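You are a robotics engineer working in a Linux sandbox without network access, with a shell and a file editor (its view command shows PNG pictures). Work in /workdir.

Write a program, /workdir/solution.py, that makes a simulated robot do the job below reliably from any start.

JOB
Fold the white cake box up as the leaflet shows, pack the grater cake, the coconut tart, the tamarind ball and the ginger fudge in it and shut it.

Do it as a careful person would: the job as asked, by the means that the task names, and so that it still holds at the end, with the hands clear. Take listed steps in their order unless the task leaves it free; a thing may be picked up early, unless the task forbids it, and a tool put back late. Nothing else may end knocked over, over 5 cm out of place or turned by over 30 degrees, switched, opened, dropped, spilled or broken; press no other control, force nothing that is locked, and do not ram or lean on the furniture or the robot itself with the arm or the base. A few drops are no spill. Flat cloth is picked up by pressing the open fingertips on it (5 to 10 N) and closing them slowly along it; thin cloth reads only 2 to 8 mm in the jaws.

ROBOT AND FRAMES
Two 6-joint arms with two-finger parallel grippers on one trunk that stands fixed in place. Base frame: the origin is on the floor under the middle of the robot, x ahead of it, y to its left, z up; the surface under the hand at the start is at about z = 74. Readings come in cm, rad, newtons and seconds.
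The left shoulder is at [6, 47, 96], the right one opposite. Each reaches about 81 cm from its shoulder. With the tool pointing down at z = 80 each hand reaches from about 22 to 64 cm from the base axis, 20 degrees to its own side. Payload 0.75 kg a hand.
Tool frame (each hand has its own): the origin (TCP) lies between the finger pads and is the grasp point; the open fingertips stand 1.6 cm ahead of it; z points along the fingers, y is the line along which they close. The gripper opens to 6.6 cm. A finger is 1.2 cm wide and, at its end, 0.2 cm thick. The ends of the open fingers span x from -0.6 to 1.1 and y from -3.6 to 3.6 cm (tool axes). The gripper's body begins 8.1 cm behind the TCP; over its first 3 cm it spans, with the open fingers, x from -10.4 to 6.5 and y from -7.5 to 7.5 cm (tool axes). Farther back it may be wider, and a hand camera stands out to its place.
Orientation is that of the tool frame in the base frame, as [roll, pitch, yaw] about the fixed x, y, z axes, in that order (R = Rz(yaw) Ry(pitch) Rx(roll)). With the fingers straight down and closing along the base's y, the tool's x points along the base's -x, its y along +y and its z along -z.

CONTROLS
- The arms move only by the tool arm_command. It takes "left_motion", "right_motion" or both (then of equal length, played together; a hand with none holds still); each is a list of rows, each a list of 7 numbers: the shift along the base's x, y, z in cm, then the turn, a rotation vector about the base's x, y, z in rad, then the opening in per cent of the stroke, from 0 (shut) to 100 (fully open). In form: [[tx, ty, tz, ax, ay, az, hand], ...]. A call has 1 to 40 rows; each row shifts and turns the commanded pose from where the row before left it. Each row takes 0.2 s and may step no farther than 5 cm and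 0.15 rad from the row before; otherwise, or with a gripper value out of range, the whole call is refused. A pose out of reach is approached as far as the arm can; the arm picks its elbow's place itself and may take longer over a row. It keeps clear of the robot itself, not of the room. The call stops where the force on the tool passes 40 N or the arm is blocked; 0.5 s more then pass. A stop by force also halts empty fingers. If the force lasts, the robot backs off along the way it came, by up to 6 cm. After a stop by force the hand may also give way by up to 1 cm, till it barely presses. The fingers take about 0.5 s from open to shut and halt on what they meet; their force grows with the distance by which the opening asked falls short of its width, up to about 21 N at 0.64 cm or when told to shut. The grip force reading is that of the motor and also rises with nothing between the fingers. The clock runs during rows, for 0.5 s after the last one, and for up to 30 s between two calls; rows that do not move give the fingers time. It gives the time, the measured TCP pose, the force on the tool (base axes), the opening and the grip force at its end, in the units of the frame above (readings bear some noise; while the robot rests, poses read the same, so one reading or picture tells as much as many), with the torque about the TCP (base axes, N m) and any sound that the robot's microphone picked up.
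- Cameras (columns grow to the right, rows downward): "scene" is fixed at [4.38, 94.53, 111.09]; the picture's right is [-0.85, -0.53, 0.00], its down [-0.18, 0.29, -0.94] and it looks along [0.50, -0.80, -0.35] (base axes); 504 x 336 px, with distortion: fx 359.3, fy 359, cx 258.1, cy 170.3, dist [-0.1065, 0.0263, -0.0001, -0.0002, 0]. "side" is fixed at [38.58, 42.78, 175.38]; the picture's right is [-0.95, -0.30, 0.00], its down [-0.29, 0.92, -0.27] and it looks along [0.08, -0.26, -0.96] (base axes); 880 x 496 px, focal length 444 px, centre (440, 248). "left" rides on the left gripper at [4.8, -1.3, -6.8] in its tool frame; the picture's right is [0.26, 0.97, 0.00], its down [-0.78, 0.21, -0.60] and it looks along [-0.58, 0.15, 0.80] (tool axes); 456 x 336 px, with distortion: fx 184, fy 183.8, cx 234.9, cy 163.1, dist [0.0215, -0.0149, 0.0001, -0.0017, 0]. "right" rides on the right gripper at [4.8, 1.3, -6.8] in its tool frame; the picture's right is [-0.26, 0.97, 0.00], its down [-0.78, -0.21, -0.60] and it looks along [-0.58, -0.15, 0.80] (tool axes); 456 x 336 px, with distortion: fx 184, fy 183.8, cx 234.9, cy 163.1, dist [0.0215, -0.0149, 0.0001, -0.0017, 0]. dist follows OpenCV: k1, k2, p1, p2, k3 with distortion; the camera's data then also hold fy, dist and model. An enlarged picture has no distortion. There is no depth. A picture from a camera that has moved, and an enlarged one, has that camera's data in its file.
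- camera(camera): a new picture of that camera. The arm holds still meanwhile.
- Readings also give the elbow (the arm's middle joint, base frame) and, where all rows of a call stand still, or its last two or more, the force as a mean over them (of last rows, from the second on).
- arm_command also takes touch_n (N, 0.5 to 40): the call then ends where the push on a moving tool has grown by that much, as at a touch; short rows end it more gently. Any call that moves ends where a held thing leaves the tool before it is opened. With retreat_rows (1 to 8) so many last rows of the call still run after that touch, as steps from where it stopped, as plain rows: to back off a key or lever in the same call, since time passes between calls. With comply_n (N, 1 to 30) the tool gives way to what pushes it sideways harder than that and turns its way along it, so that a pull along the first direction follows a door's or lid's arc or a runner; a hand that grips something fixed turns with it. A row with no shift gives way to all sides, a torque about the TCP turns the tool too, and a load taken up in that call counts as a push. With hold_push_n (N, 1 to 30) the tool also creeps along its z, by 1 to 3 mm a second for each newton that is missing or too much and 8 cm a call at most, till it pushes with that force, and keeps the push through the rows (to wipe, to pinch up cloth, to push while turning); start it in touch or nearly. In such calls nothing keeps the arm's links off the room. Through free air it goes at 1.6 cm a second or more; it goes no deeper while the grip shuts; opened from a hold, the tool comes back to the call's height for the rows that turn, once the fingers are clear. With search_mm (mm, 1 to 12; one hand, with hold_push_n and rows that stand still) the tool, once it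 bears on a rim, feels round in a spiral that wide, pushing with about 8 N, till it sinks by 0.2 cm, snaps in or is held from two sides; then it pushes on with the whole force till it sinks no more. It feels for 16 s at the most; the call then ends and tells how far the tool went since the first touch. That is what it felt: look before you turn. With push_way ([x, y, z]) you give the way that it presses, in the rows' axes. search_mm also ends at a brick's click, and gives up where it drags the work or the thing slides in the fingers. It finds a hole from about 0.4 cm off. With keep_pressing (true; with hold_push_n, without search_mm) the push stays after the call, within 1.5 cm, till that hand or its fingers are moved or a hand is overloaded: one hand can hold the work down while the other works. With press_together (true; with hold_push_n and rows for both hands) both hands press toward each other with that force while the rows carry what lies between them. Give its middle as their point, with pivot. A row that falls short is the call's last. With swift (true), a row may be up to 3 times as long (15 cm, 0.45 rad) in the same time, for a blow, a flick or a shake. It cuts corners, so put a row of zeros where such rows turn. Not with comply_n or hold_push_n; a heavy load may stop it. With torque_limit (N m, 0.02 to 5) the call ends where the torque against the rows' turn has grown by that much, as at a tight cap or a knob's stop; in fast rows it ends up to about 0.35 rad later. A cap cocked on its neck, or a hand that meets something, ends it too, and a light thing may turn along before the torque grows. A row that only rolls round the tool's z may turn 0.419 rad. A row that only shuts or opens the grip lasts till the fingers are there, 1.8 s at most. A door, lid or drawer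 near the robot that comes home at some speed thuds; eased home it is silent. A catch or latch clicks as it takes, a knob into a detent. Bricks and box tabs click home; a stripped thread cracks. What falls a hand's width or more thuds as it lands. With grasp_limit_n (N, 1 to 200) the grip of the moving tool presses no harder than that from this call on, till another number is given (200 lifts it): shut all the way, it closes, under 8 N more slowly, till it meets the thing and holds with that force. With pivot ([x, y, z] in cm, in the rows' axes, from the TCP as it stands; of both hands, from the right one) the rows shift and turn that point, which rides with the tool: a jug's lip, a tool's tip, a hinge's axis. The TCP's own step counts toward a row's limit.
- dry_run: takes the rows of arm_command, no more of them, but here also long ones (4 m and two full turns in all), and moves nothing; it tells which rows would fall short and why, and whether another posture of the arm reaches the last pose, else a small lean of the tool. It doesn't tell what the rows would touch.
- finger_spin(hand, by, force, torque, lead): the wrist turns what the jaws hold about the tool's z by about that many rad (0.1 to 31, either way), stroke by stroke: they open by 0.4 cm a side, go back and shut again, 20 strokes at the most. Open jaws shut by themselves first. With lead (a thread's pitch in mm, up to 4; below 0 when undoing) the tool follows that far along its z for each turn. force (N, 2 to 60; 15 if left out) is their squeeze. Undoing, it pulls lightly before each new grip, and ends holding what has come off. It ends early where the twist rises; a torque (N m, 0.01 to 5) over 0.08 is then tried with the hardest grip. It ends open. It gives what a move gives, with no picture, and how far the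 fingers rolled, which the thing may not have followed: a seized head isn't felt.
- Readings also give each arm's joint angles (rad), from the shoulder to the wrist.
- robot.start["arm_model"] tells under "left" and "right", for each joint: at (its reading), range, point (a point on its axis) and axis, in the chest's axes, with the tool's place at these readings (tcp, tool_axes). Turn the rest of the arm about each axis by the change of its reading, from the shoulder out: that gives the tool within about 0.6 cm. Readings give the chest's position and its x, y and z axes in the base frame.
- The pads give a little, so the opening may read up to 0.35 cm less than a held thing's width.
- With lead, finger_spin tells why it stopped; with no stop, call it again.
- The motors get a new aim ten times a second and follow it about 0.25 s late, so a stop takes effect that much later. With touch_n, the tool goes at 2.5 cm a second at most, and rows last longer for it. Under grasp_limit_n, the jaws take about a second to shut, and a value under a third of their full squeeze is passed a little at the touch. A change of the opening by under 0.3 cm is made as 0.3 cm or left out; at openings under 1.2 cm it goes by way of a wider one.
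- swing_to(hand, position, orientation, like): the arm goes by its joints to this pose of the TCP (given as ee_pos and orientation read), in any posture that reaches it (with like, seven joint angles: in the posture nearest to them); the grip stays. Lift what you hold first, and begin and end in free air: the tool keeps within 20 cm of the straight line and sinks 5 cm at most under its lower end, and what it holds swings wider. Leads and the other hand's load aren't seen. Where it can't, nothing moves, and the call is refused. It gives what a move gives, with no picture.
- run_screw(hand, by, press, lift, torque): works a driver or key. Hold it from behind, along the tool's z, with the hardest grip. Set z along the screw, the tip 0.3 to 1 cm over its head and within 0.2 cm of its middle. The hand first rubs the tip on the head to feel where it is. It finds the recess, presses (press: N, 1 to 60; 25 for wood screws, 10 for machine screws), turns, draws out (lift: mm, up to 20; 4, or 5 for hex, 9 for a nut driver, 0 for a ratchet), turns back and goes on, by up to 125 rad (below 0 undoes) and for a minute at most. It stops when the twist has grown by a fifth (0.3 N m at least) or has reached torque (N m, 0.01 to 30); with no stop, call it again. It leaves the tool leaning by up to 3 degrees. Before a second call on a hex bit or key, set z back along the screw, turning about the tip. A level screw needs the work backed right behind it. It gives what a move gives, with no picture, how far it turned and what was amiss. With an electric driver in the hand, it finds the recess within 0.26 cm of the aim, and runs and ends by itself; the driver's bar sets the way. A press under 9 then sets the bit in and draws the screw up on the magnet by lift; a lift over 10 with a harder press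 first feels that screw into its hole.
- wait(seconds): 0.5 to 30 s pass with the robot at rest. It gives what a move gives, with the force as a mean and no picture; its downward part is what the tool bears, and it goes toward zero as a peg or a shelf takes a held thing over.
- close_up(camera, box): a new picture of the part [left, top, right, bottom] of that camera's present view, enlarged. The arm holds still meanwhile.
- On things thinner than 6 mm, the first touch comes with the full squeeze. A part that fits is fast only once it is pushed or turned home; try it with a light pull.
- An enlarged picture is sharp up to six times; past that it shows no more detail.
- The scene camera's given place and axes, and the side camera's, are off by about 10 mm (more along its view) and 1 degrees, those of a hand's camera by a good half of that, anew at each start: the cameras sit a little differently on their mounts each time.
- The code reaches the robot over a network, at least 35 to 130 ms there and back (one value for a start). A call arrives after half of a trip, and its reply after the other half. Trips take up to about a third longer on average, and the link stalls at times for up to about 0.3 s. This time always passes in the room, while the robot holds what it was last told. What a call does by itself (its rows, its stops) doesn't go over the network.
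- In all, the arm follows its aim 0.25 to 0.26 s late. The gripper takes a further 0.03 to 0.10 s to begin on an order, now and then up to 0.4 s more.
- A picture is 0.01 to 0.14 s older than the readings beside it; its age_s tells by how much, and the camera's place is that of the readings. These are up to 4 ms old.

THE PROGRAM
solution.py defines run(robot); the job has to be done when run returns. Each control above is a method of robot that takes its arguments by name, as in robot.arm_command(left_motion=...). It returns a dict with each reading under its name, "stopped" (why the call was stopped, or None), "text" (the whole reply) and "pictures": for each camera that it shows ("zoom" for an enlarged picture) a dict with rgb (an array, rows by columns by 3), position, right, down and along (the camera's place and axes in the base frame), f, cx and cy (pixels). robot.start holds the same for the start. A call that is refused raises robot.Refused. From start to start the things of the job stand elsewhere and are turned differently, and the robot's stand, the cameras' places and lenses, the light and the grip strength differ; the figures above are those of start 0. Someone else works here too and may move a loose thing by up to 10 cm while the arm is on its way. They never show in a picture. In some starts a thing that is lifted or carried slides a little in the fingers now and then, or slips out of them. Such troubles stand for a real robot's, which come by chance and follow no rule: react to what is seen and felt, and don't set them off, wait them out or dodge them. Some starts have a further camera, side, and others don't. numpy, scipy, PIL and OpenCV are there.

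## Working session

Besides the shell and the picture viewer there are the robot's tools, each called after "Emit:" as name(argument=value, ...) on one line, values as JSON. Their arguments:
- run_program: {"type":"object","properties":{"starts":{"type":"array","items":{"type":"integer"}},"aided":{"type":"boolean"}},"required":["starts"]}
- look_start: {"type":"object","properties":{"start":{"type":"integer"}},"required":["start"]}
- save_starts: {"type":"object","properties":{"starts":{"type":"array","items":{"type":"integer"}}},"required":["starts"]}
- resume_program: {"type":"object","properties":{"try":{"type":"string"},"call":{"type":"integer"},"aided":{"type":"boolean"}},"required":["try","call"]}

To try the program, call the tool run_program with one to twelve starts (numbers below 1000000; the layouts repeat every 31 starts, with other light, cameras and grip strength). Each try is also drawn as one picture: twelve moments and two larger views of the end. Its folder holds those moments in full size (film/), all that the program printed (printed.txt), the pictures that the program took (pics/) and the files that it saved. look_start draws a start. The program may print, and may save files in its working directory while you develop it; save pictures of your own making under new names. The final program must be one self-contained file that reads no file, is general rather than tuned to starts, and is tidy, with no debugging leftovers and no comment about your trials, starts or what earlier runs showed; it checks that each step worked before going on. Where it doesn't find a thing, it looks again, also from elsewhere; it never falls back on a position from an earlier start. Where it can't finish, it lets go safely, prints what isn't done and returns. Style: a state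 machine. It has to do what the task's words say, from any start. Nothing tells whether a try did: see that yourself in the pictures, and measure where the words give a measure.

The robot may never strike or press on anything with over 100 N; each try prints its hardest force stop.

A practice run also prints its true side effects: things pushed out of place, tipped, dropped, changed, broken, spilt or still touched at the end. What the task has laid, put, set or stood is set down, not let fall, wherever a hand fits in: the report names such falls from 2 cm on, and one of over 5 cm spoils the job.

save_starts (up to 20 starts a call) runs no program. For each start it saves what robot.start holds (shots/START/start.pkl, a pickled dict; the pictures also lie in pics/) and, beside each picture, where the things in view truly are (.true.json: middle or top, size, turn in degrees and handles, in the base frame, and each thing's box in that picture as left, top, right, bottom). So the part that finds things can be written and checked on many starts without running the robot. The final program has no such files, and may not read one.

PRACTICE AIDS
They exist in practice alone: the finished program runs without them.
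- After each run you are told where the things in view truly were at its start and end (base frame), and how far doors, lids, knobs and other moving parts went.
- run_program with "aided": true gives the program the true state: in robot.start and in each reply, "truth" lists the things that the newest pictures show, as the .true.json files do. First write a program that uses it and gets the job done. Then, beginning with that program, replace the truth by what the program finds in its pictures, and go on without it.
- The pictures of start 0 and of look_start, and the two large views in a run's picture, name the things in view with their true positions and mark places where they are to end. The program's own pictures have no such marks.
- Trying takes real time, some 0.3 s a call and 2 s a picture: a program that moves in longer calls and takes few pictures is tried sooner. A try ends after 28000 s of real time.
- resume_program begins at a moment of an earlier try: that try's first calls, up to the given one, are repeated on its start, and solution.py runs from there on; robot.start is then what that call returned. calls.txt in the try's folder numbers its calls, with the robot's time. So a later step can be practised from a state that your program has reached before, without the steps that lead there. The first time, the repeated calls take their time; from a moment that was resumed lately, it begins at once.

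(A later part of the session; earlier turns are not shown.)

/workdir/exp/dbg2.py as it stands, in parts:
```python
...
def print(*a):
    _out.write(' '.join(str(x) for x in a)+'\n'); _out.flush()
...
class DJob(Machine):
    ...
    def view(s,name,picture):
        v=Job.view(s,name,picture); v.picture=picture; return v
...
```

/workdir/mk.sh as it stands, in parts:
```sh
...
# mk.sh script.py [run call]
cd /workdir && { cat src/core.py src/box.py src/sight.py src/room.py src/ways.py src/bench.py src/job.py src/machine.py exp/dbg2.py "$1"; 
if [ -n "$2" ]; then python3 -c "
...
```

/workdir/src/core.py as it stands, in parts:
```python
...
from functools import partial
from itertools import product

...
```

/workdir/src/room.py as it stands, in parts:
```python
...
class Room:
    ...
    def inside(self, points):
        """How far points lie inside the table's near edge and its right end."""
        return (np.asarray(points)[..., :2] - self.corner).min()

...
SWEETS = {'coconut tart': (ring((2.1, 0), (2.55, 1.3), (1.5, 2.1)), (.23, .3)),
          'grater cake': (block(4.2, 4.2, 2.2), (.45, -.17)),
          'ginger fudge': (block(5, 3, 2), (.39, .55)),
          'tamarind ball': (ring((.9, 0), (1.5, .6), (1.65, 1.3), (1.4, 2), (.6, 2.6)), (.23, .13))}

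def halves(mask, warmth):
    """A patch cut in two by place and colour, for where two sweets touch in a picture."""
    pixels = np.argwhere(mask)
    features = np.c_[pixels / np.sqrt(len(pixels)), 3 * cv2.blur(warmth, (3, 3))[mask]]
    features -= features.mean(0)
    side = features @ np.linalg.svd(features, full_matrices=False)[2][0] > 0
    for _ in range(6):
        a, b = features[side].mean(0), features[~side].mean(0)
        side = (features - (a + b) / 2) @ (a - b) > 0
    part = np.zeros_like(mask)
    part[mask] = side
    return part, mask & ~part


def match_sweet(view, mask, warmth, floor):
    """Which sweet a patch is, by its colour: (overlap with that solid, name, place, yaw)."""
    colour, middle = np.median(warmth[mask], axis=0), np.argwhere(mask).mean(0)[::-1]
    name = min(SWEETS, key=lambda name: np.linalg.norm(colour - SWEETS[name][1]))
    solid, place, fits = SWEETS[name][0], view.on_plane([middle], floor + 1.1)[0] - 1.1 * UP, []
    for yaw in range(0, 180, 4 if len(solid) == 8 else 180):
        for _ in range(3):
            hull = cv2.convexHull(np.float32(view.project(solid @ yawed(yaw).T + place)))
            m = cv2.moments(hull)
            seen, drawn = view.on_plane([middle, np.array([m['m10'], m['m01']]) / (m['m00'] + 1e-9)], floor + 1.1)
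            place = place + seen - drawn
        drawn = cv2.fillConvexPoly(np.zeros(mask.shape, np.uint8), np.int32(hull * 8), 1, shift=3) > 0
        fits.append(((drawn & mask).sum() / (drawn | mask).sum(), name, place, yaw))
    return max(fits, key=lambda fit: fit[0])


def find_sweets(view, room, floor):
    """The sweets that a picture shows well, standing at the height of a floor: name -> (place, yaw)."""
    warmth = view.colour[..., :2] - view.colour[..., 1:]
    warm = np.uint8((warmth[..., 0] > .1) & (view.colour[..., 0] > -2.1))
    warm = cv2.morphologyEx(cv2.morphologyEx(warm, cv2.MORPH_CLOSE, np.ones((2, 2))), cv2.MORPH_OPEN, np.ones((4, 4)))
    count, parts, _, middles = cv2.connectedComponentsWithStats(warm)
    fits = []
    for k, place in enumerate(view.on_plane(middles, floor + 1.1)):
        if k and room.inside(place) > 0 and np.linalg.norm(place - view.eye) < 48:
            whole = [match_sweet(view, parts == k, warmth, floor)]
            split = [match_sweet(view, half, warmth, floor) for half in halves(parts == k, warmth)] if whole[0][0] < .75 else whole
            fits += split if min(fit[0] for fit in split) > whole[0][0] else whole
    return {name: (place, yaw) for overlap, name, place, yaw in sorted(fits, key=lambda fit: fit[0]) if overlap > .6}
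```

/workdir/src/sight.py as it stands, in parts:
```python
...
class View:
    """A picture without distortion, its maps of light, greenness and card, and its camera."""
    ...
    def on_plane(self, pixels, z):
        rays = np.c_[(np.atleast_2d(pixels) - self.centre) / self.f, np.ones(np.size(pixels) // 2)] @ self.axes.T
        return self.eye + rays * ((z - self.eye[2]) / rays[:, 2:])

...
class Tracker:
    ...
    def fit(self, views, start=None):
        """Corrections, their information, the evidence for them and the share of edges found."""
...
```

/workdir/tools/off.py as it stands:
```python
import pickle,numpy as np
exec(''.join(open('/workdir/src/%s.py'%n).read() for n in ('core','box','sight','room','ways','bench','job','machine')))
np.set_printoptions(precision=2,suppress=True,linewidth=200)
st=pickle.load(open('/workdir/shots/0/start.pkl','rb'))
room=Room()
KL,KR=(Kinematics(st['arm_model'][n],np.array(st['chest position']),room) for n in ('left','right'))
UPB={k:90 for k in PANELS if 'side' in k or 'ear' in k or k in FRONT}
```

Emit:
run_program(starts=[1,2,3,4,6,7], aided=true)

```text
start 1: the program ran to its end; ended at 1032 s after 709 calls; force stops 0; side effects: none; picture: runs/168_start1/film.png
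truly, at the start (base frame, cm): white cake box middle [51.3, 27.0, 74.1], turned 15.0 degrees; grater cake middle [50.0, -5.6, 75.5], turned 148.0 degrees; white cake box inside top [51.2, 27.2, 74.3], turned 15.0 degrees; coconut tart middle [43.5, -0.9, 75.4], turned 144.0 degrees; tamarind ball middle [45.1, -12.4, 75.7], turned 144.0 degrees; ginger fudge middle [38.6, -7.7, 75.4], turned -136.0 degrees; white cake box left back ear middle [38.2, 35.0, 74.1], turned to 0.0 degrees (shut 90.0, open 0.0); white cake box left side middle [41.0, 24.3, 74.1], turned to 0.0 degrees (shut 90.0, open 0.0); white cake box back wall middle [48.4, 37.8, 74.1], turned to -0.0 degrees (shut 90.0, open 0.0); white cake box left lid wing middle [36.3, 45.8, 74.1], turned to 0.0 degrees (shut 90.0, open 0.0); white cake box lid middle [45.6, 48.0, 74.1], turned to 0.0 degrees (shut 90.0, open 0.0); white cake box left front ear middle [44.0, 13.4, 74.1], turned to -0.0 degrees (shut 90.0, open 0.0); white cake box right back ear middle [58.6, 40.5, 74.1], turned to 0.0 degrees (shut 90.0, open 0.0); white cake box front wall middle [54.2, 16.3, 74.1], turned to -0.0 degrees (shut 90.0, open 0.0); white cake box right side middle [61.5, 29.8, 74.1], turned to 0.0 degrees (shut 90.0, open 0.0); white cake box wall top middle [54.9, 13.6, 74.1], turned to -0.0 degrees (shut 90.0, open 0.0)
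truly, at the end (base frame, cm): white cake box middle [36.4, 19.5, 74.1], turned -11.0 degrees; white cake box inside top [36.4, 19.7, 74.3], turned -11.0 degrees; white cake box left back ear middle [32.7, 28.8, 76.6], turned to 89.4 degrees (shut 90.0, open 0.0); white cake box back wall middle [38.1, 28.2, 76.6], turned to 87.6 degrees (shut 90.0, open 0.0); white cake box lid middle [36.5, 20.2, 78.7], turned to 94.7 degrees (shut 90.0, open 0.0); white cake box right back ear middle [43.3, 26.7, 76.6], turned to 89.4 degrees (shut 90.0, open 0.0); cooling tray middle [44.4, -5.7, 74.6], turned 145.0 degrees; white cake box left lid wing middle [29.3, 21.4, 76.8], turned to 101.8 degrees (shut 90.0, open 0.0); white cake box left side middle [28.4, 21.1, 76.6], turned to 89.6 degrees (shut 90.0, open 0.0); white cake box right lid wing middle [43.6, 18.6, 76.8], turned to 102.0 degrees (shut 90.0, open 0.0); white cake box right side middle [44.4, 18.0, 76.6], turned to 90.0 degrees (shut 90.0, open 0.0); white cake box wall top middle [34.8, 11.3, 79.1], turned to 90.2 degrees (shut 90.0, open 0.0); white cake box lid flap middle [35.0, 12.2, 76.4], turned to 85.0 degrees (shut 90.0, open 0.0); white cake box inner wall middle [34.9, 11.7, 76.6], turned to 89.0 degrees (shut 90.0, open 0.0); white cake box front wall middle [34.7, 11.0, 76.6], turned to 89.4 degrees (shut 90.0, open 0.0)
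truly, parts that move: white cake box left back ear turns from 90 (shut) to 0 (open) degrees: 0 at the start, -68.9 to 157.2 on the way, 89.4 at the end; white cake box left side turns from 90 (shut) to 0 (open) degrees: 0 at the start, 0 to 159.7 on the way, 89.6 at the end; white cake box back wall turns from 90 (shut) to 0 (open) degrees: -0 at the start, -2.7 to 90.5 on the way, 87.6 at the end; white cake box left lid wing turns from 90 (shut) to 0 (open) degrees: 0 at the start, 0 to 171.8 on the way, 101.8 at the end; white cake box lid turns from 90 (shut) to 0 (open) degrees: 0 at the start, -1.4 to 94.7 on the way, 94.7 at the end; white cake box left front ear turns from 90 (shut) to 0 (open) degrees: -0 at the start, -68.5 to 155.8 on the way, 89.6 at the end; white cake box right back ear turns from 90 (shut) to 0 (open) degrees: 0 at the start, -34.9 to 157.3 on the way, 89.4 at the end; white cake box front wall turns from 90 (shut) to 0 (open) degrees: -0 at the start, -8 to 91.4 on the way, 89.4 at the end

start 2: the program ran to its end; ended at 1083 s after 740 calls; force stops 0; side effects: none; picture: runs/168_start2/film.png
truly, at the start (base frame, cm): white cake box middle [37.5, 20.8, 74.1], turned -33.0 degrees; grater cake middle [46.3, -12.5, 75.5], turned 18.0 degrees; white cake box inside top [37.6, 21.0, 74.3], turned -33.0 degrees; coconut tart middle [54.0, -10.5, 75.4], turned 14.0 degrees; tamarind ball middle [44.2, -4.4, 75.7], turned 14.0 degrees; ginger fudge middle [51.9, -2.4, 75.4], turned 94.0 degrees; white cake box back wall middle [43.5, 30.2, 74.1], turned to -0.0 degrees (shut 90.0, open 0.0); white cake box right side middle [46.5, 15.1, 74.1], turned to 0.0 degrees (shut 90.0, open 0.0); white cake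 box right back ear middle [52.4, 24.5, 74.1], turned to 0.0 degrees (shut 90.0, open 0.0); white cake box left side middle [28.6, 26.6, 74.1], turned to 0.0 degrees (shut 90.0, open 0.0); white cake box left back ear middle [34.5, 35.9, 74.1], turned to 0.0 degrees (shut 90.0, open 0.0); white cake box front wall middle [31.5, 11.5, 74.1], turned to -0.0 degrees (shut 90.0, open 0.0); white cake box lid middle [49.2, 39.2, 74.1], turned to 0.0 degrees (shut 90.0, open 0.0); white cake box right front ear middle [40.4, 5.7, 74.1], turned to -0.0 degrees (shut 90.0, open 0.0); white cake box right lid wing middle [57.5, 34.3, 74.1], turned to 0.0 degrees (shut 90.0, open 0.0); white cake box wall top middle [30.0, 9.1, 74.1], turned to -0.0 degrees (shut 90.0, open 0.0)
truly, at the end (base frame, cm): white cake box middle [36.1, 14.2, 74.1], turned -13.0 degrees; white cake box inside top [36.2, 14.4, 74.3], turned -13.0 degrees; white cake box left back ear middle [32.7, 23.6, 76.6], turned to 89.5 degrees (shut 90.0, open 0.0); white cake box back wall middle [38.1, 22.8, 76.6], turned to 87.6 degrees (shut 90.0, open 0.0); white cake box right back ear middle [43.2, 21.2, 76.6], turned to 89.4 degrees (shut 90.0, open 0.0); cooling tray middle [48.1, -6.7, 74.6], turned 14.0 degrees; white cake box lid middle [36.3, 14.9, 78.7], turned to 94.7 degrees (shut 90.0, open 0.0); white cake box left lid wing middle [29.1, 16.3, 76.8], turned to 102.1 degrees (shut 90.0, open 0.0); white cake box left side middle [28.2, 16.0, 76.6], turned to 89.6 degrees (shut 90.0, open 0.0); white cake box wall top middle [34.3, 6.1, 79.1], turned to 87.9 degrees (shut 90.0, open 0.0); white cake box front wall middle [34.2, 5.7, 76.6], turned to 89.4 degrees (shut 90.0, open 0.0); white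 cake box inner wall middle [34.4, 6.4, 76.7], turned to 91.3 degrees (shut 90.0, open 0.0); white cake box lid flap middle [34.5, 6.9, 76.4], turned to 85.0 degrees (shut 90.0, open 0.0); white cake box right lid wing middle [43.3, 13.1, 76.8], turned to 102.2 degrees (shut 90.0, open 0.0); white cake box left front ear middle [29.2, 7.2, 76.6], turned to 89.6 degrees (shut 90.0, open 0.0); white cake box right side middle [44.1, 12.4, 76.6], turned to 89.9 degrees (shut 90.0, open 0.0)
truly, parts that move: white cake box back wall turns from 90 (shut) to 0 (open) degrees: -0 at the start, -2.7 to 90.5 on the way, 87.6 at the end; white cake box right side turns from 90 (shut) to 0 (open) degrees: 0 at the start, 0 to 151.8 on the way, 89.9 at the end; white cake box right back ear turns from 90 (shut) to 0 (open) degrees: 0 at the start, -41.6 to 160.5 on the way, 89.4 at the end; white cake box left side turns from 90 (shut) to 0 (open) degrees: 0 at the start, 0 to 156.2 on the way, 89.6 at the end; white cake box left back ear turns from 90 (shut) to 0 (open) degrees: 0 at the start, -57.3 to 156.6 on the way, 89.5 at the end; white cake box front wall turns from 90 (shut) to 0 (open) degrees: -0 at the start, -0.6 to 90.9 on the way, 89.4 at the end; white cake box lid turns from 90 (shut) to 0 (open) degrees: 0 at the start, -10 to 94.7 on the way, 94.7 at the end; white cake box right front ear turns from 90 (shut) to 0 (open) degrees: -0 at the start, -41.1 to 159.6 on the way, 89.6 at the end

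start 3: the program ran to its end; ended at 1086 s after 700 calls; force stops 0; side effects: sweet tray was pushed out of place; picture: runs/168_start3/film.png
truly, at the start (base frame, cm): white cake box middle [51.9, 30.7, 74.1], turned -27.0 degrees; grater cake middle [50.8, 1.3, 75.5], turned -138.0 degrees; white cake box inside top [52.0, 30.8, 74.3], turned -27.0 degrees; coconut tart middle [44.5, -3.6, 75.4], turned -142.0 degrees; tamarind ball middle [56.0, -5.3, 75.7], turned -142.0 degrees; ginger fudge middle [49.7, -10.2, 75.4], turned -62.0 degrees; white cake box left front ear middle [37.4, 25.5, 74.1], turned to -0.0 degrees (shut 90.0, open 0.0); white cake box inner wall middle [44.3, 15.8, 74.1], turned to 0.0 degrees (shut 90.0, open 0.0); white cake box wall top middle [45.6, 18.3, 74.1], turned to -0.0 degrees (shut 90.0, open 0.0); white cake box front wall middle [46.8, 20.8, 74.1], turned to -0.0 degrees (shut 90.0, open 0.0); cooling tray middle [50.2, -4.5, 74.6], turned -142.0 degrees; white cake box left side middle [42.5, 35.5, 74.1], turned to 0.0 degrees (shut 90.0, open 0.0); white cake box right front ear middle [56.2, 15.8, 74.1], turned to -0.0 degrees (shut 90.0, open 0.0); white cake box right side middle [61.4, 25.8, 74.1], turned to 0.0 degrees (shut 90.0, open 0.0); white cake box left back ear middle [47.6, 45.3, 74.1], turned to 0.0 degrees (shut 90.0, open 0.0); white cake box back wall middle [57.0, 40.5, 74.1], turned to -0.0 degrees (shut 90.0, open 0.0)
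truly, at the end (base frame, cm): white cake box middle [35.7, 7.4, 74.1], turned -14.0 degrees; grater cake middle [39.4, 8.6, 75.4], turned -104.0 degrees; white cake box inside top [35.7, 7.6, 74.3], turned -14.0 degrees; coconut tart middle [31.9, 5.3, 75.3], turned -115.0 degrees; tamarind ball middle [38.2, 4.5, 75.6], turned -114.0 degrees; ginger fudge middle [33.6, 11.5, 75.3], turned -104.0 degrees; white cake box lid flap middle [41.6, 31.0, 89.8], turned to 60.4 degrees (shut 90.0, open 0.0); white cake box left lid wing middle [32.9, 26.4, 84.0], turned to 102.7 degrees (shut 90.0, open 0.0); white cake box lid middle [40.2, 25.6, 82.4], turned to 7.6 degrees (shut 90.0, open 0.0); white cake box right lid wing middle [47.1, 22.9, 84.0], turned to 102.6 degrees (shut 90.0, open 0.0); white cake box wall top middle [33.6, -0.7, 79.1], turned to 83.5 degrees (shut 90.0, open 0.0); white cake box right front ear middle [38.7, -1.9, 76.6], turned to 89.6 degrees (shut 90.0, open 0.0); white cake box front wall middle [33.6, -1.0, 76.6], turned to 89.5 degrees (shut 90.0, open 0.0); cooling tray middle [49.6, -13.9, 74.6], turned -140.0 degrees; white cake box inner wall middle [33.7, -0.3, 76.7], turned to 95.6 degrees (shut 90.0, open 0.0); white cake box left back ear middle [32.5, 16.9, 76.6], turned to 87.6 degrees (shut 90.0, open 0.0)
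truly, parts that move: white cake box left front ear turns from 90 (shut) to 0 (open) degrees: -0 at the start, -32.9 to 158.2 on the way, 89.6 at the end; white cake box inner wall turns from 90 (shut) to 0 (open) degrees: 0 at the start, -10.5 to 109 on the way, 95.6 at the end; white cake box wall top turns from 90 (shut) to 0 (open) degrees: -0 at the start, -2.1 to 97.1 on the way, 83.5 at the end; white cake box front wall turns from 90 (shut) to 0 (open) degrees: -0 at the start, -3.9 to 91 on the way, 89.5 at the end; white cake box left side turns from 90 (shut) to 0 (open) degrees: 0 at the start, 0 to 149.5 on the way, 89.8 at the end; white cake box right front ear turns from 90 (shut) to 0 (open) degrees: -0 at the start, -33.9 to 157.4 on the way, 89.6 at the end; white cake box right side turns from 90 (shut) to 0 (open) degrees: 0 at the start, 0 to 149.6 on the way, 89.8 at the end; white cake box left back ear turns from 90 (shut) to 0 (open) degrees: 0 at the start, -33.4 to 156.9 on the way, 87.6 at the end

start 4: the program ran to its end; ended at 1119 s after 745 calls; force stops 0; side effects: none; picture: runs/168_start4/film.png
truly, at the start (base frame, cm): white cake box middle [47.5, 29.6, 74.1], turned -20.0 degrees; grater cake middle [51.9, -15.6, 75.5], turned -52.0 degrees; white cake box inside top [47.6, 29.7, 74.3], turned -20.0 degrees; coconut tart middle [56.4, -22.3, 75.4], turned -56.0 degrees; tamarind ball middle [58.9, -10.9, 75.7], turned -56.0 degrees; ginger fudge middle [63.4, -17.5, 75.4], turned 24.0 degrees; white cake box left front ear middle [33.7, 22.7, 74.1], turned to -0.0 degrees (shut 90.0, open 0.0); white cake box front wall middle [43.7, 19.1, 74.1], turned to -0.0 degrees (shut 90.0, open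 0.0); white cake box left side middle [37.5, 33.2, 74.1], turned to 0.0 degrees (shut 90.0, open 0.0); white cake box wall top middle [42.7, 16.5, 74.1], turned to -0.0 degrees (shut 90.0, open 0.0); white cake box inner wall middle [41.7, 13.9, 74.1], turned to 0.0 degrees (shut 90.0, open 0.0); white cake box right front ear middle [53.6, 15.4, 74.1], turned to -0.0 degrees (shut 90.0, open 0.0); white cake box right side middle [57.5, 25.9, 74.1], turned to 0.0 degrees (shut 90.0, open 0.0); white cake box left back ear middle [41.4, 43.6, 74.1], turned to 0.0 degrees (shut 90.0, open 0.0); white cake box back wall middle [51.3, 40.0, 74.1], turned to -0.0 degrees (shut 90.0, open 0.0); white cake box right back ear middle [61.3, 36.3, 74.1], turned to 0.0 degrees (shut 90.0, open 0.0)
truly, at the end (base frame, cm): white cake box middle [34.9, 7.6, 74.1], turned -18.0 degrees; grater cake middle [38.2, 7.7, 75.4], turned -19.0 degrees; white cake box inside top [35.0, 7.8, 74.3], turned -18.0 degrees; coconut tart middle [31.1, 5.5, 75.3], turned -8.0 degrees; tamarind ball middle [37.2, 3.9, 75.6], turned -34.0 degrees; ginger fudge middle [33.0, 11.4, 75.3], turned 72.0 degrees; white cake box lid flap middle [42.9, 32.1, 88.3], turned to 61.1 degrees (shut 90.0, open 0.0); white cake box left lid wing middle [33.8, 27.6, 83.3], turned to 102.7 degrees (shut 90.0, open 0.0); white cake box lid middle [40.9, 26.1, 81.6], turned to 3.3 degrees (shut 90.0, open 0.0); white cake box right lid wing middle [47.6, 23.0, 83.3], turned to 102.6 degrees (shut 90.0, open 0.0); white cake box right front ear middle [42.3, -5.0, 76.3], turned to -62.0 degrees (shut 90.0, open 0.0); white cake box wall top middle [32.3, -0.3, 79.1], turned to 82.3 degrees (shut 90.0, open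 0.0); white cake box front wall middle [32.2, -0.6, 76.6], turned to 89.4 degrees (shut 90.0, open 0.0); white cake box inner wall middle [32.4, 0.1, 76.7], turned to 96.8 degrees (shut 90.0, open 0.0); white cake box left back ear middle [32.3, 17.4, 76.7], turned to 87.7 degrees (shut 90.0, open 0.0); white cake box left front ear middle [27.3, 1.4, 76.7], turned to 89.6 degrees (shut 90.0, open 0.0)
truly, parts that move: white cake box left front ear turns from 90 (shut) to 0 (open) degrees: -0 at the start, -29.2 to 155.4 on the way, 89.6 at the end; white cake box front wall turns from 90 (shut) to 0 (open) degrees: -0 at the start, -4.7 to 90.8 on the way, 89.4 at the end; white cake box left side turns from 90 (shut) to 0 (open) degrees: 0 at the start, 0 to 148.6 on the way, 88.8 at the end; white cake box wall top turns from 90 (shut) to 0 (open) degrees: -0 at the start, -2.7 to 87.1 on the way, 82.3 at the end; white cake box inner wall turns from 90 (shut) to 0 (open) degrees: 0 at the start, -5 to 109.5 on the way, 96.8 at the end; white cake box right front ear turns from 90 (shut) to 0 (open) degrees: -0 at the start, -73.3 to 0.6 on the way, -62 at the end; white cake box right side turns from 90 (shut) to 0 (open) degrees: 0 at the start, 0 to 161.1 on the way, 84.6 at the end; white cake box left back ear turns from 90 (shut) to 0 (open) degrees: 0 at the start, -29.7 to 157.1 on the way, 87.7 at the end

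start 6: the program ran to its end; ended at 1073 s after 680 calls; force stops 0; side effects: none; picture: runs/168_start6/film.png
truly, at the start (base frame, cm): white cake box middle [40.2, 28.1, 74.1], turned 16.0 degrees; grater cake middle [50.7, -15.4, 75.5], turned 70.0 degrees; white cake box inside top [40.1, 28.2, 74.3], turned 16.0 degrees; coconut tart middle [54.0, -8.0, 75.4], turned 66.0 degrees; tamarind ball middle [43.1, -11.9, 75.7], turned 66.0 degrees; ginger fudge middle [46.3, -4.6, 75.4], turned 146.0 degrees; cooling tray middle [48.5, -10.0, 74.6], turned 66.0 degrees; white cake box front wall middle [43.3, 17.4, 74.1], turned to -0.0 degrees (shut 90.0, open 0.0); white cake box left front ear middle [33.1, 14.3, 74.1], turned to -0.0 degrees (shut 90.0, open 0.0); white cake box wall top middle [44.0, 14.7, 74.1], turned to -0.0 degrees (shut 90.0, open 0.0); white cake box inner wall middle [44.8, 12.1, 74.1], turned to -0.0 degrees (shut 90.0, open 0.0); white cake box left side middle [30.0, 25.1, 74.1], turned to -0.0 degrees (shut 90.0, open 0.0); white cake box right front ear middle [53.5, 20.2, 74.1], turned to -0.0 degrees (shut 90.0, open 0.0); white cake box right side middle [50.4, 31.0, 74.1], turned to -0.0 degrees (shut 90.0, open 0.0); white cake box back wall middle [37.1, 38.8, 74.1], turned to -0.0 degrees (shut 90.0, open 0.0); white cake box left back ear middle [26.9, 35.8, 74.1], turned to 0.0 degrees (shut 90.0, open 0.0)
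truly, at the end (base frame, cm): white cake box middle [36.1, 12.6, 74.1], turned -12.0 degrees; white cake box inside top [36.1, 12.8, 74.3], turned -12.0 degrees; white cake box left back ear middle [32.6, 21.9, 76.6], turned to 89.5 degrees (shut 90.0, open 0.0); white cake box back wall middle [37.9, 21.2, 76.6], turned to 87.6 degrees (shut 90.0, open 0.0); cooling tray middle [48.4, -9.6, 74.6], turned 66.0 degrees; white cake box wall top middle [34.3, 4.5, 79.1], turned to 88.4 degrees (shut 90.0, open 0.0); white cake box lid middle [36.2, 13.3, 78.7], turned to 94.7 degrees (shut 90.0, open 0.0); white cake box front wall middle [34.2, 4.1, 76.6], turned to 89.4 degrees (shut 90.0, open 0.0); white cake box left lid wing middle [29.0, 14.6, 76.8], turned to 102.3 degrees (shut 90.0, open 0.0); white cake box inner wall middle [34.4, 4.8, 76.7], turned to 90.8 degrees (shut 90.0, open 0.0); white cake box left side middle [28.1, 14.4, 76.6], turned to 90.2 degrees (shut 90.0, open 0.0); white cake box lid flap middle [34.5, 5.3, 76.4], turned to 85.0 degrees (shut 90.0, open 0.0); white cake box right lid wing middle [43.3, 11.5, 76.8], turned to 102.5 degrees (shut 90.0, open 0.0); white cake box right side middle [44.0, 10.9, 76.6], turned to 90.7 degrees (shut 90.0, open 0.0)
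truly, parts that move: white cake box front wall turns from 90 (shut) to 0 (open) degrees: -0 at the start, -2.3 to 91.2 on the way, 89.4 at the end; white cake box left front ear turns from 90 (shut) to 0 (open) degrees: -0 at the start, -54.6 to 156.3 on the way, 89.6 at the end; white cake box wall top turns from 90 (shut) to 0 (open) degrees: -0 at the start, -6.8 to 97.4 on the way, 88.4 at the end; white cake box inner wall turns from 90 (shut) to 0 (open) degrees: -0 at the start, -7 to 107.1 on the way, 90.8 at the end; white cake box left side turns from 90 (shut) to 0 (open) degrees: -0 at the start, -0 to 155.5 on the way, 90.2 at the end; white cake box right front ear turns from 90 (shut) to 0 (open) degrees: -0 at the start, -73.6 to 160.5 on the way, 89.6 at the end; white cake box right side turns from 90 (shut) to 0 (open) degrees: -0 at the start, -0 to 161.2 on the way, 90.7 at the end; white cake box back wall turns from 90 (shut) to 0 (open) degrees: -0 at the start, -3.4 to 90.5 on the way, 87.6 at the end

start 7: the program ran to its end; ended at 1082 s after 713 calls; force stops 0; side effects: none; picture: runs/168_start7/film.png
truly, at the start (base frame, cm): white cake box middle [51.6, 25.9, 74.1], turned 1.0 degrees; grater cake middle [45.7, -9.5, 75.5], turned -9.0 degrees; white cake box inside top [51.6, 26.1, 74.3], turned 1.0 degrees; coconut tart middle [53.5, -11.2, 75.4], turned -13.0 degrees; tamarind ball middle [47.6, -1.3, 75.7], turned -13.0 degrees; ginger fudge middle [55.4, -3.0, 75.4], turned 67.0 degrees; white cake box left front ear middle [41.2, 14.6, 74.1], turned to -0.0 degrees (shut 90.0, open 0.0); white cake box left side middle [41.0, 25.8, 74.1], turned to 0.0 degrees (shut 90.0, open 0.0); cooling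 tray middle [50.5, -6.3, 74.6], turned -13.0 degrees; white cake box front wall middle [51.8, 14.8, 74.1], turned to -0.0 degrees (shut 90.0, open 0.0); white cake box wall top middle [51.8, 12.0, 74.1], turned to -0.0 degrees (shut 90.0, open 0.0); white cake box left back ear middle [40.9, 36.9, 74.1], turned to 0.0 degrees (shut 90.0, open 0.0); white cake box inner wall middle [51.8, 9.3, 74.1], turned to 0.0 degrees (shut 90.0, open 0.0); white cake box back wall middle [51.5, 37.0, 74.1], turned to -0.0 degrees (shut 90.0, open 0.0); white cake box right front ear middle [62.4, 14.8, 74.1], turned to -0.0 degrees (shut 90.0, open 0.0); white cake box right side middle [62.3, 26.0, 74.1], turned to 0.0 degrees (shut 90.0, open 0.0)
truly, at the end (base frame, cm): white cake box inside top [40.2, 17.4, 74.3], turned -11.0 degrees; white cake box back wall middle [41.9, 25.8, 76.6], turned to 87.6 degrees (shut 90.0, open 0.0); white cake box left lid wing middle [33.1, 19.1, 76.8], turned to 102.1 degrees (shut 90.0, open 0.0); white cake box lid middle [40.3, 17.9, 78.7], turned to 94.7 degrees (shut 90.0, open 0.0); white cake box left side middle [32.2, 18.8, 76.6], turned to 89.6 degrees (shut 90.0, open 0.0); cooling tray middle [50.0, -7.9, 74.6], turned -12.0 degrees; white cake box right lid wing middle [47.4, 16.2, 76.8], turned to 102.1 degrees (shut 90.0, open 0.0); white cake box wall top middle [38.5, 9.0, 79.1], turned to 87.6 degrees (shut 90.0, open 0.0); white cake box right side middle [48.2, 15.6, 76.6], turned to 89.9 degrees (shut 90.0, open 0.0); white cake box front wall middle [38.5, 8.7, 76.6], turned to 89.4 degrees (shut 90.0, open 0.0); white cake box inner wall middle [38.6, 9.4, 76.7], turned to 91.6 degrees (shut 90.0, open 0.0); white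 cake box lid flap middle [38.7, 9.9, 76.4], turned to 85.0 degrees (shut 90.0, open 0.0); cracked valve middle [42.0, -53.0, 75.0], turned -90.0 degrees
truly, parts that move: white cake box left front ear turns from 90 (shut) to 0 (open) degrees: -0 at the start, -27.8 to 159.2 on the way, 89.6 at the end; white cake box left side turns from 90 (shut) to 0 (open) degrees: 0 at the start, 0 to 148.2 on the way, 89.6 at the end; white cake box front wall turns from 90 (shut) to 0 (open) degrees: -0 at the start, -4.8 to 90.9 on the way, 89.4 at the end; white cake box wall top turns from 90 (shut) to 0 (open) degrees: -0 at the start, -3.7 to 96.8 on the way, 87.6 at the end; white cake box left back ear turns from 90 (shut) to 0 (open) degrees: 0 at the start, -27.8 to 157.6 on the way, 89.5 at the end; white cake box inner wall turns from 90 (shut) to 0 (open) degrees: 0 at the start, -7.3 to 109.4 on the way, 91.6 at the end; white cake box back wall turns from 90 (shut) to 0 (open) degrees: -0 at the start, -2.7 to 90.5 on the way, 87.6 at the end; white cake box right front ear turns from 90 (shut) to 0 (open) degrees: -0 at the start, -55.6 to 157.3 on the way, 89.6 at the end
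```

```bash
cd /workdir && python3 tools/rep.py 6
```

```text
168_start1 sv tray tray pl pl 96:lid=16/17 tf 157:Sr=89/89 185:Sl=88/88 212:Sl=94/94 234:El=87/88 251:Er=88/88 soft c 302:FEr=87/86 331:FEl=89/87 361:lf=49/47 385:roll=88/90 seat c 431:Wr=104/103 c 477:Wl=104/103 510:flap=61/61 back c p p p p 632:chk c 652:shut=97/95 tray [The box is folded, packed and shut.]
168_start2 sv tray pl pl 80:lid=16/17 tf 137:Sr=90/90 165:Sl=94/92 194:El=87/88 212:Er=90/90 soft c 266:FEr=91/89 296:FEl=88/87 326:lf=46/46 351:roll=92/90 seat c 397:Wr=104/103 429:Wl=62/61 451:Wl=105/103 473:flap=59/60 back c p p p p 595:chk seek seek p 661:chk c 683:shut=91/95 tray [The box is folded, packed and shut.]
168_start3 sv tray pl pl 76:lid=16/17 tf 132:Sr=87/88 160:Sr 184:Sl=90/89 211:El=89/88 228:Er=90/90 soft c 277:FEr=85/88 306:FEl=91/88 335:lf=47/47 359:roll=88/90 seat c 408:Wr=103/103 c 454:Wl=104/103 486:flap=62/61 back c p p p p [pack tamarind ball: the tamarind ball is not where it was] seek p [pack tamarind ball: the tamarind ball is not where it was] seek p [pack tamarind ball: the tamarind ball is not where it was] seek p [pack tamarind ball: the tamarind ball is not where it was] seek p [pack tamarind ball: the tamarind ball is not where it was] seek p 667:chk seek seek [Gave up at seek: the sweets are not all packed, the lid is not shut.]
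168_start4 sv pl pl 58:lid=16/17 tf 116:Sr=86/87 145:Sr=96/96 167:Sl=90/88 194:El=87/88 211:Er=90/89 soft c 262:FEr=80/-40 290:FEr=82/-39 317:FEl=89/87 344:lf=49/46 370:roll=89/90 seat c 416:Wr=104/103 c 462:Wl=105/103 494:flap=58/62 back c p p p [pack coconut tart: the coconut tart is not in the hand] seek p p 632:chk seek seek p seek seek seek seek [Gave up at seek: the sweets are not all packed, the lid is not shut.]
168_start6 sv tray pl 62:lid=16/17 pl tf 132:Sr=88/88 159:Sr=96/96 182:Sl=87/87 209:Sl=93/92 231:El=87/87 249:Er=89/89 soft c 300:FEr=91/90 329:FEl=89/88 359:lf=51/47 384:roll=92/90 seat c 432:Wr=104/103 464:Wl=105/103 486:flap=61/60 back c p p p p 603:chk c 624:shut=95/95 tray [The box is folded, packed and shut.]
168_start7 sv tray pl pl 76:lid=17/17 tf 133:Sr=87/87 160:Sr=92/92 182:Sl=89/88 209:El=88/88 225:Er=89/89 soft c 275:FEr=89/88 304:FEl=91/89 333:lf=47/47 358:roll=89/90 seat c 402:Wr=104/103 c 447:Wl=104/103 480:flap=55/60 back c p p p p 601:chk seek p 634:chk c 656:shut=97/95 tray [The box is folded, packed and shut.]
```

```bash
cd /workdir && grep -A22 -m1 'pack tamarind' runs/168_start3/out.txt | cut -c1-150; grep -A6 'check_packing' runs/168_start[2347]/out.txt | grep -E 'see|check' | cut -c14-170 | grep -v 'see [0-9]*$'| head -40; grep -B8 -A3 'not in the hand' runs/168_start4/out.txt | cut -c1-150
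```

```text
590 pack tamarind ball t920
      see 593
pack tamarind ball: the tamarind ball is not where it was
   599 0.88 0.2s (35.8 7.8 -14) d[0.1 0.4 0.1] 0 Rwing=98/103
599 seek tamarind ball t939
      see 602 ball [1.  0.8] 0
602 pack tamarind ball t943
      see 605
pack tamarind ball: the tamarind ball is not where it was
   611 0.88 0.2s (35.8 7.8 -14) d[0.1 0.4 0.1] 0
611 seek tamarind ball t958
      see 614 ball [1.  0.8] 0
614 pack tamarind ball t961
      see 617
pack tamarind ball: the tamarind ball is not where it was
   623 0.87 0.2s (35.8 7.8 -14) d[0.1 0.4 0.1] 0
623 seek tamarind ball t977
      see 626 cake [1.4 1. ] -4 ball [1.1 0.9] 0
626 pack tamarind ball t981
      see 629
pack tamarind ball: the tamarind ball is not where it was
   635 0.87 0.2s (35.8 7.9 -14) d[0.1 0.5 0.1] 0
635 seek tamarind ball t997
t2/out.txt:595 check_packing t901
t2/out.txt-      see 598 fudge [-0.2  0.2] 16 cake [-0.1  1.3] 3 ball [-0.1  1. ] 0
t2/out.txt-      see 601 fudge [-0.2  0.2] 12 cake [-0.   1.3] 3 ball [-0.1  1. ] 0
t2/out.txt-      see 604 fudge [-0.2  0.2] 20 cake [-0.1  1.4] 3 ball [-0.1  1.1] 0
t2/out.txt-608 seek coconut tart t910
t2/out.txt:661 check_packing t973
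t2/out.txt-      see 664 cake [-0.   1.2] 4 tart [-0.2  0.7] 0 ball [-0.1  0.9] 0 fudge [-0.3  0.9] 0
t3/out.txt:667 check_packing t1046
t3/out.txt-      see 670 fudge [0.4 0.3] -4 tart [0.4 0.3] 0
t3/out.txt-      see 673 fudge [0.4 0.4] 0 tart [0.3 0.5] 0
t3/out.txt-      see 676 fudge [0.3 0.5] 0 tart [0.3 0.5] 0
t3/out.txt-680 seek grater cake t1058
t4/out.txt:632 check_packing t977
t4/out.txt-      see 635 cake [-0.4 -0.9] -44 fudge [-0.9  0.1] 10
t4/out.txt-      see 638 cake [-0.3 -0.9] 42 fudge [-0.9  0.2] 6
t4/out.txt-      see 641 cake [-0.5 -0.6] -26 fudge [-0.9  0.1] -14
t4/out.txt-645 seek coconut tart t988
t7/out.txt:601 check_packing t927
t7/out.txt-      see 604 fudge [-0.2  0.1] 7 cake [-0.2  0.8] 6 ball [-0.2  0.5] 0
t7/out.txt-      see 607 fudge [-0.2  0. ] 7 cake [-0.2  0.7] 4 ball [-0.2  0.5] 0
t7/out.txt-      see 610 fudge [-0.2  0. ] 3 cake [-0.2  0.8] 4 ball [-0.2  0.5] 0
t7/out.txt-614 seek coconut tart t936
t7/out.txt-      see 617 fudge [0.2 0. ] 11 tart [0.2 1. ] 0 ball [0.1 0.8] 0
t7/out.txt:634 check_packing t965
t7/out.txt-      see 637 cake [ 0.7 -0.1] -6 tart [0.2 0. ] 0 ball [0.3 0. ] 0 fudge [0.2 0. ] -1
   561 0.90 0.3s (34.9 8.2 -15) d[-0.6  0.3  0.1] -0 top=90/82 inner=90/97 Rside=89/85
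565 pack ginger fudge t868
      see 568 ball [0.5 1.2] 0 fudge [-0.2  0.8] 0
      r [50, 0, 26, 1] m0.23
   577 0.88 0.3s (34.9 8.2 -15) d[-0.6  0.3  0.1] -0 top=90/82 inner=90/97
581 pack coconut tart t893
      see 584 tart [-0.2  0.7] 0 ball [-0.2  1.1] 0
      r [50, 0, 10, 1] m0.28
pack coconut tart: the coconut tart is not in the hand
   595 0.89 0.2s (34.9 8.2 -15) d[-0.6  0.3  0.1] -0 top=90/82 inner=90/97 Rside=90/? Rfear=90/-62
595 seek coconut tart t919
      see 598 ball [0.2 0.9] 0 tart [0.1 0.8] 0
```

```bash
cd /workdir && cat > tools/sw.py <<'E'
exec(open('/workdir/tools/off.py').read())
import glob,json,sys
def load(f):
    d=json.load(open(f[:-4]+'.json')); d=d.get('camera',d); d['rgb']=cv2.imread(f)[...,::-1].copy(); return View('right',d,np.zeros(6))
def nth(run,call):
    "picture taken by the given call"
    return sorted(glob.glob('/workdir/runs/%s/pics/*right.png'%run))
E
ls runs/168_start3/pics | tail -5; cat $(ls runs/168_start3/pics/*right.json | tail -1) | tr -d ' \n' | cut -c1-400; echo; grep -n camera runs/168_start3/calls.txt | tail -3; for r in 2 3 4 7; do ls runs/168_start$r/pics | grep right.png | tail -32 | sed 's/_right.png//' | tr '\n' ' '; echo; done; sed -n 75,92p src/sight.py
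```

```text
746_right.png
750_right.json
750_right.png
753_right.json
753_right.png
{"position":[27.31,10.68,105.98],"right":[0.8033,0.5529,0.2213],"down":[0.464,-0.814,0.3493],"along":[0.3733,-0.1779,-0.9105],"f":184.0,"cx":234.9,"cy":163.1,"fy":183.8,"dist":[0.0215,-0.0149,0.0001,-0.0017,0],"model":"radial","age_s":0.016}

692:692 1073.9 s camera
695:695 1078.1 s camera
698:698 1081.5 s camera
607 615 626 633 642 650 653 656 660 663 666 669 672 675 678 681 684 687 690 693 697 700 710 717 721 727 743 751 759 764 778 790 
557 565 571 589 592 602 610 620 627 637 645 654 657 666 670 679 682 691 694 703 707 717 724 727 730 734 737 740 743 746 750 753 
692 695 699 702 705 708 711 714 717 720 723 727 730 740 747 750 753 756 759 762 765 768 772 775 778 781 784 787 790 793 796 799 
510 528 533 547 552 560 566 582 585 595 602 614 621 631 639 649 656 659 662 666 669 672 683 690 694 700 715 724 732 737 750 762 
        if 'dist' in picture:
            K = np.r_[np.c_[np.diag(self.f), self.centre], [[0, 0, 1]]]
            rgb = cv2.undistort(rgb, K, np.array(picture['dist'], float))
        rgb = cv2.GaussianBlur(rgb.astype(np.float32), (0, 0), .7) + 4
        least = rgb.min(2)
        white = np.median(rgb[(least >= np.percentile(least, 94)) & (least <= np.percentile(least, 98))], axis=0)
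        self.colour = np.log(rgb / white)
        light, green = self.colour.mean(2), self.colour[..., 1] - self.colour[..., 0]
        dark = cv2.morphologyEx(np.uint8(self.colour.max(2) < -1.15), cv2.MORPH_OPEN, np.ones((4, 4)))
        self.known = 1 - cv2.dilate(dark, np.ones((5, 5))).astype(np.float32)
        self.card = np.clip((.2 - green) / .1, 0, 1) * np.clip((light + 1.4) / .4, 0, 1)
        self.maps = np.dstack([light, green, self.card, self.known]).astype(np.float32)
        self.contrast = ((2 * self.card - 1) * self.known).astype(np.float32)

    def project(self, points):
        local = (points - self.eye) @ self.axes
        return local[..., :2] / np.maximum(local[..., 2:], .1) * self.f + self.centre
```

```bash
cd /workdir && cat > tools/sw2.py <<'E'
exec(open('/workdir/tools/sw.py').read())
room.corner=np.array([20,-30.])
ims=[]
for a in sys.argv[1:]:
    r,n=a.split(':'); f=glob.glob('/workdir/runs/%s/pics/%s_right.png'%(r,n))[0]; v=load(f)
    im=np.uint8(np.clip(np.exp(v.colour)*200,0,255))[...,::-1].copy()
    warmth = v.colour[..., :2] - v.colour[..., 1:]
    warm = np.uint8((warmth[..., 0] > .1) & (v.colour[..., 0] > -2.1))
    warm = cv2.morphologyEx(cv2.morphologyEx(warm, cv2.MORPH_CLOSE, np.ones((2, 2))), cv2.MORPH_OPEN, np.ones((4, 4)))
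    cv2.drawContours(im,cv2.findContours(warm,cv2.RETR_LIST,1)[0],-1,(255,0,0),1)
    count, parts, _, middles = cv2.connectedComponentsWithStats(warm)
    for k, place in enumerate(v.on_plane(middles, 75.4)):
        if k and room.inside(place) > 0 and np.linalg.norm(place - v.eye) < 48 and (parts==k).sum()>60:
            m=match_sweet(v,parts==k,warmth,74.35); print(a,m[1].split()[1],'%.2f'%m[0],np.median(warmth[parts==k],axis=0),end=' | ')
    print(); ims.append(cv2.resize(im[:250,90:400],None,fx=1.3,fy=1.3))
cv2.imwrite('/workdir/view/a.png',np.hstack(ims))
E
python3 tools/sw2.py 168_start3:654 168_start3:724 168_start2:650 168_start4:692
```

```text
168_start3:654 cake 0.56 [ 0.45 -0.14] | 168_start3:654 fudge 0.15 [0.24 0.53] | 168_start3:654 ball 0.82 [0.24 0.16] | 
168_start3:724 fudge 0.88 [0.41 0.57] | 168_start3:724 tart 0.40 [0.26 0.44] | 168_start3:724 tart 0.96 [0.25 0.3 ] | 168_start3:724 cake 0.57 [ 0.33 -0.11] | 168_start3:724 tart 0.09 [0.19 0.28] | 
168_start2:650 tart 0.45 [0.27 0.32] | 168_start2:650 ball 0.82 [0.24 0.12] | 168_start2:650 cake 0.78 [ 0.47 -0.19] | 
168_start4:692 tart 0.37 [0.26 0.32] | 168_start4:692 tart 0.29 [0.25 0.39] | 168_start4:692 cake 0.63 [ 0.36 -0.13] | 168_start4:692 tart 0.16 [0.21 0.26] | 
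```

View /workdir/view/a.png

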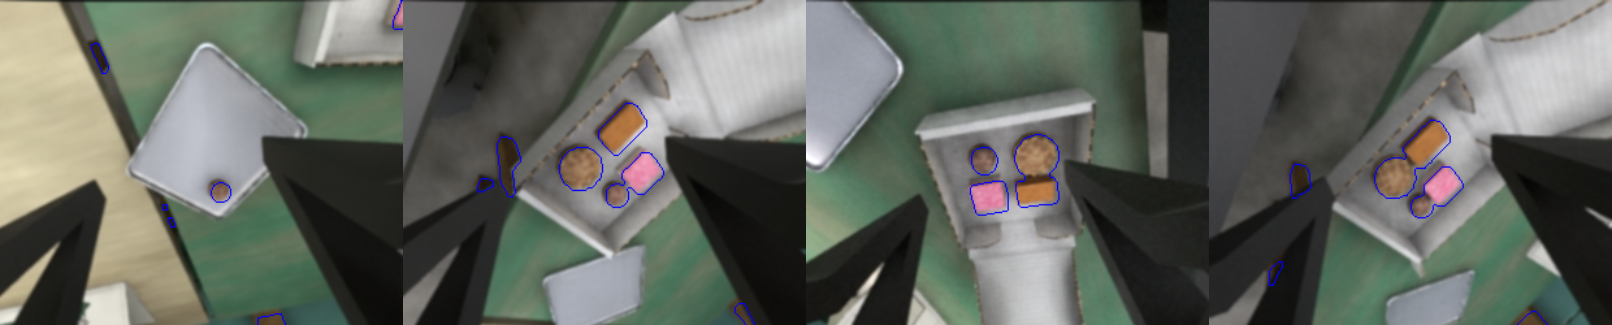

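```bash
cd /workdir && python3 - <<'E'
s=open('src/room.py').read()
i=s.index('def halves('); j=s.index('def match_sweet')
s=s[:i]+'''def patches(mask):
    """The connected parts of a mask without its specks and threads, largest first."""
    count, parts, sizes, _ = cv2.connectedComponentsWithStats(cv2.morphologyEx(np.uint8(mask), cv2.MORPH_OPEN, np.ones((4, 4))))
    return [parts == k for k in sorted(range(1, count), key=lambda k: -sizes[k, cv2.CC_STAT_AREA])]


def cuts(mask, warmth):
    """A patch whole, and cut by colour into each two sweets that might touch in it."""
    yield [mask]
    smooth = cv2.blur(warmth, (3, 3))
    for a, b in combinations([np.array(colour) for _, colour in SWEETS.values()], 2):
        side = (smooth - (a + b) / 2) @ (a - b) > 0
        halves = patches(mask & side)[:1] + patches(mask & ~side)[:1]
        if len(halves) == 2:
            yield halves


'''+s[j:]
i=s.index('    warm = np.uint8((warmth[..., 0] > .1)')
s=s[:i]+'''    warm = np.uint8((warmth[..., 0] > .1) & (view.colour[..., 0] > -2.1))
    fits = []
    for mask in patches(cv2.morphologyEx(warm, cv2.MORPH_CLOSE, np.ones((2, 2)))):
        place = view.on_plane([np.argwhere(mask).mean(0)[::-1]], floor + 1.1)[0]
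        if room.inside(place) > 0 and np.linalg.norm(place - view.eye) < 48 and mask.mean() < .1:
            readings = ([match_sweet(view, part, warmth, floor) for part in parts] for parts in cuts(mask, warmth))
            whole = next(readings)
            fits += whole if whole[0][0] > .75 else max([whole, *readings], key=lambda parts: np.mean([part[0] for part in parts]))
    return {name: (place, yaw) for overlap, name, place, yaw in sorted(fits, key=lambda fit: fit[0]) if overlap > .6}
'''
open('src/room.py','w').write(s)
s=open('src/core.py').read()
s=s.replace('from itertools import product','from itertools import combinations, product')
open('src/core.py','w').write(s)
E
cat > tools/sw3.py <<'E'
exec(open('/workdir/tools/sw.py').read())
room.corner=np.array([20,-30.])
import time
for r,ns in (('168_start3',(724,727,730,734,737)),('168_start2',(650,653,656)),('168_start4',(692,695,699,702,705)),('168_start7',(656,659,662)),('166_start0',(664,667,670))):
    for n in ns:
        f='/workdir/runs/%s/pics/%d_right.png'%(r,n); t=time.time(); d=find_sweets(load(f),room,74.35); print(r[-1],n,''.join(sorted(k.split()[1][0] for k in d)),'%.1f'%(time.time()-t),end='; ')
E
python3 tools/sw3.py; python3 tools/sw2.py 168_start3:645 168_start3:657 168_start4:$(ls runs/168_start4/pics | grep right.png | sed 's/_.*//' | awk '$1>632' | head -1)  168_start4:$(ls runs/168_start4/pics | grep right.png | sed 's/_.*//' | awk '$1>632' | head -2 | tail -1); sed -n 584,592p runs/168_start4/calls.txt | cut -c1-150
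```

```text
3 724 bcft 0.2; 3 727 bcft 0.3; 3 730 bcft 0.2; 3 734 bcft 0.2; 3 737  0.0; 2 650 bct 0.1; 2 653 bct 0.1; 2 656 bct 0.1; 4 692 bcf 0.2; 4 695 bcft 0.2; 4 699 bcft 0.2; 4 702  0.0; 4 705 bcft 0.2; 7 656 bcft 0.1; 7 659 bcft 0.1; 7 662 bcft 0.1; 0 664 bcft 0.1; 0 667 bcft 0.1; 0 670 bcft 0.1; 168_start3:645 tart 0.73 [0.12 0.27] | 168_start3:645 tart 0.40 [0.28 0.24] | 168_start3:645 tart 0.33 [0.25 0.45] | 168_start3:645 tart 0.07 [0.11 0.25] | 
168_start3:657 tart 0.67 [0.13 0.25] | 168_start3:657 tart 0.40 [0.3  0.22] | 168_start3:657 tart 0.07 [0.11 0.27] | 168_start3:657 tart 0.09 [0.11 0.23] | 
168_start4:636 tart 0.89 [0.23 0.29] | 168_start4:636 ball 0.96 [0.24 0.11] | 
168_start4:651 ball 0.90 [0.23 0.17] | 168_start4:651 tart 0.95 [0.24 0.34] | 
584 899.3 s camera
585 900.3 s arm_command
586 901.5 s arm_command
587 902.9 s arm_command
588 907.7 s arm_command
589 912.7 s arm_command
590 913.9 s arm_command
591 915.9 s arm_command
592 919.7 s arm_command
```

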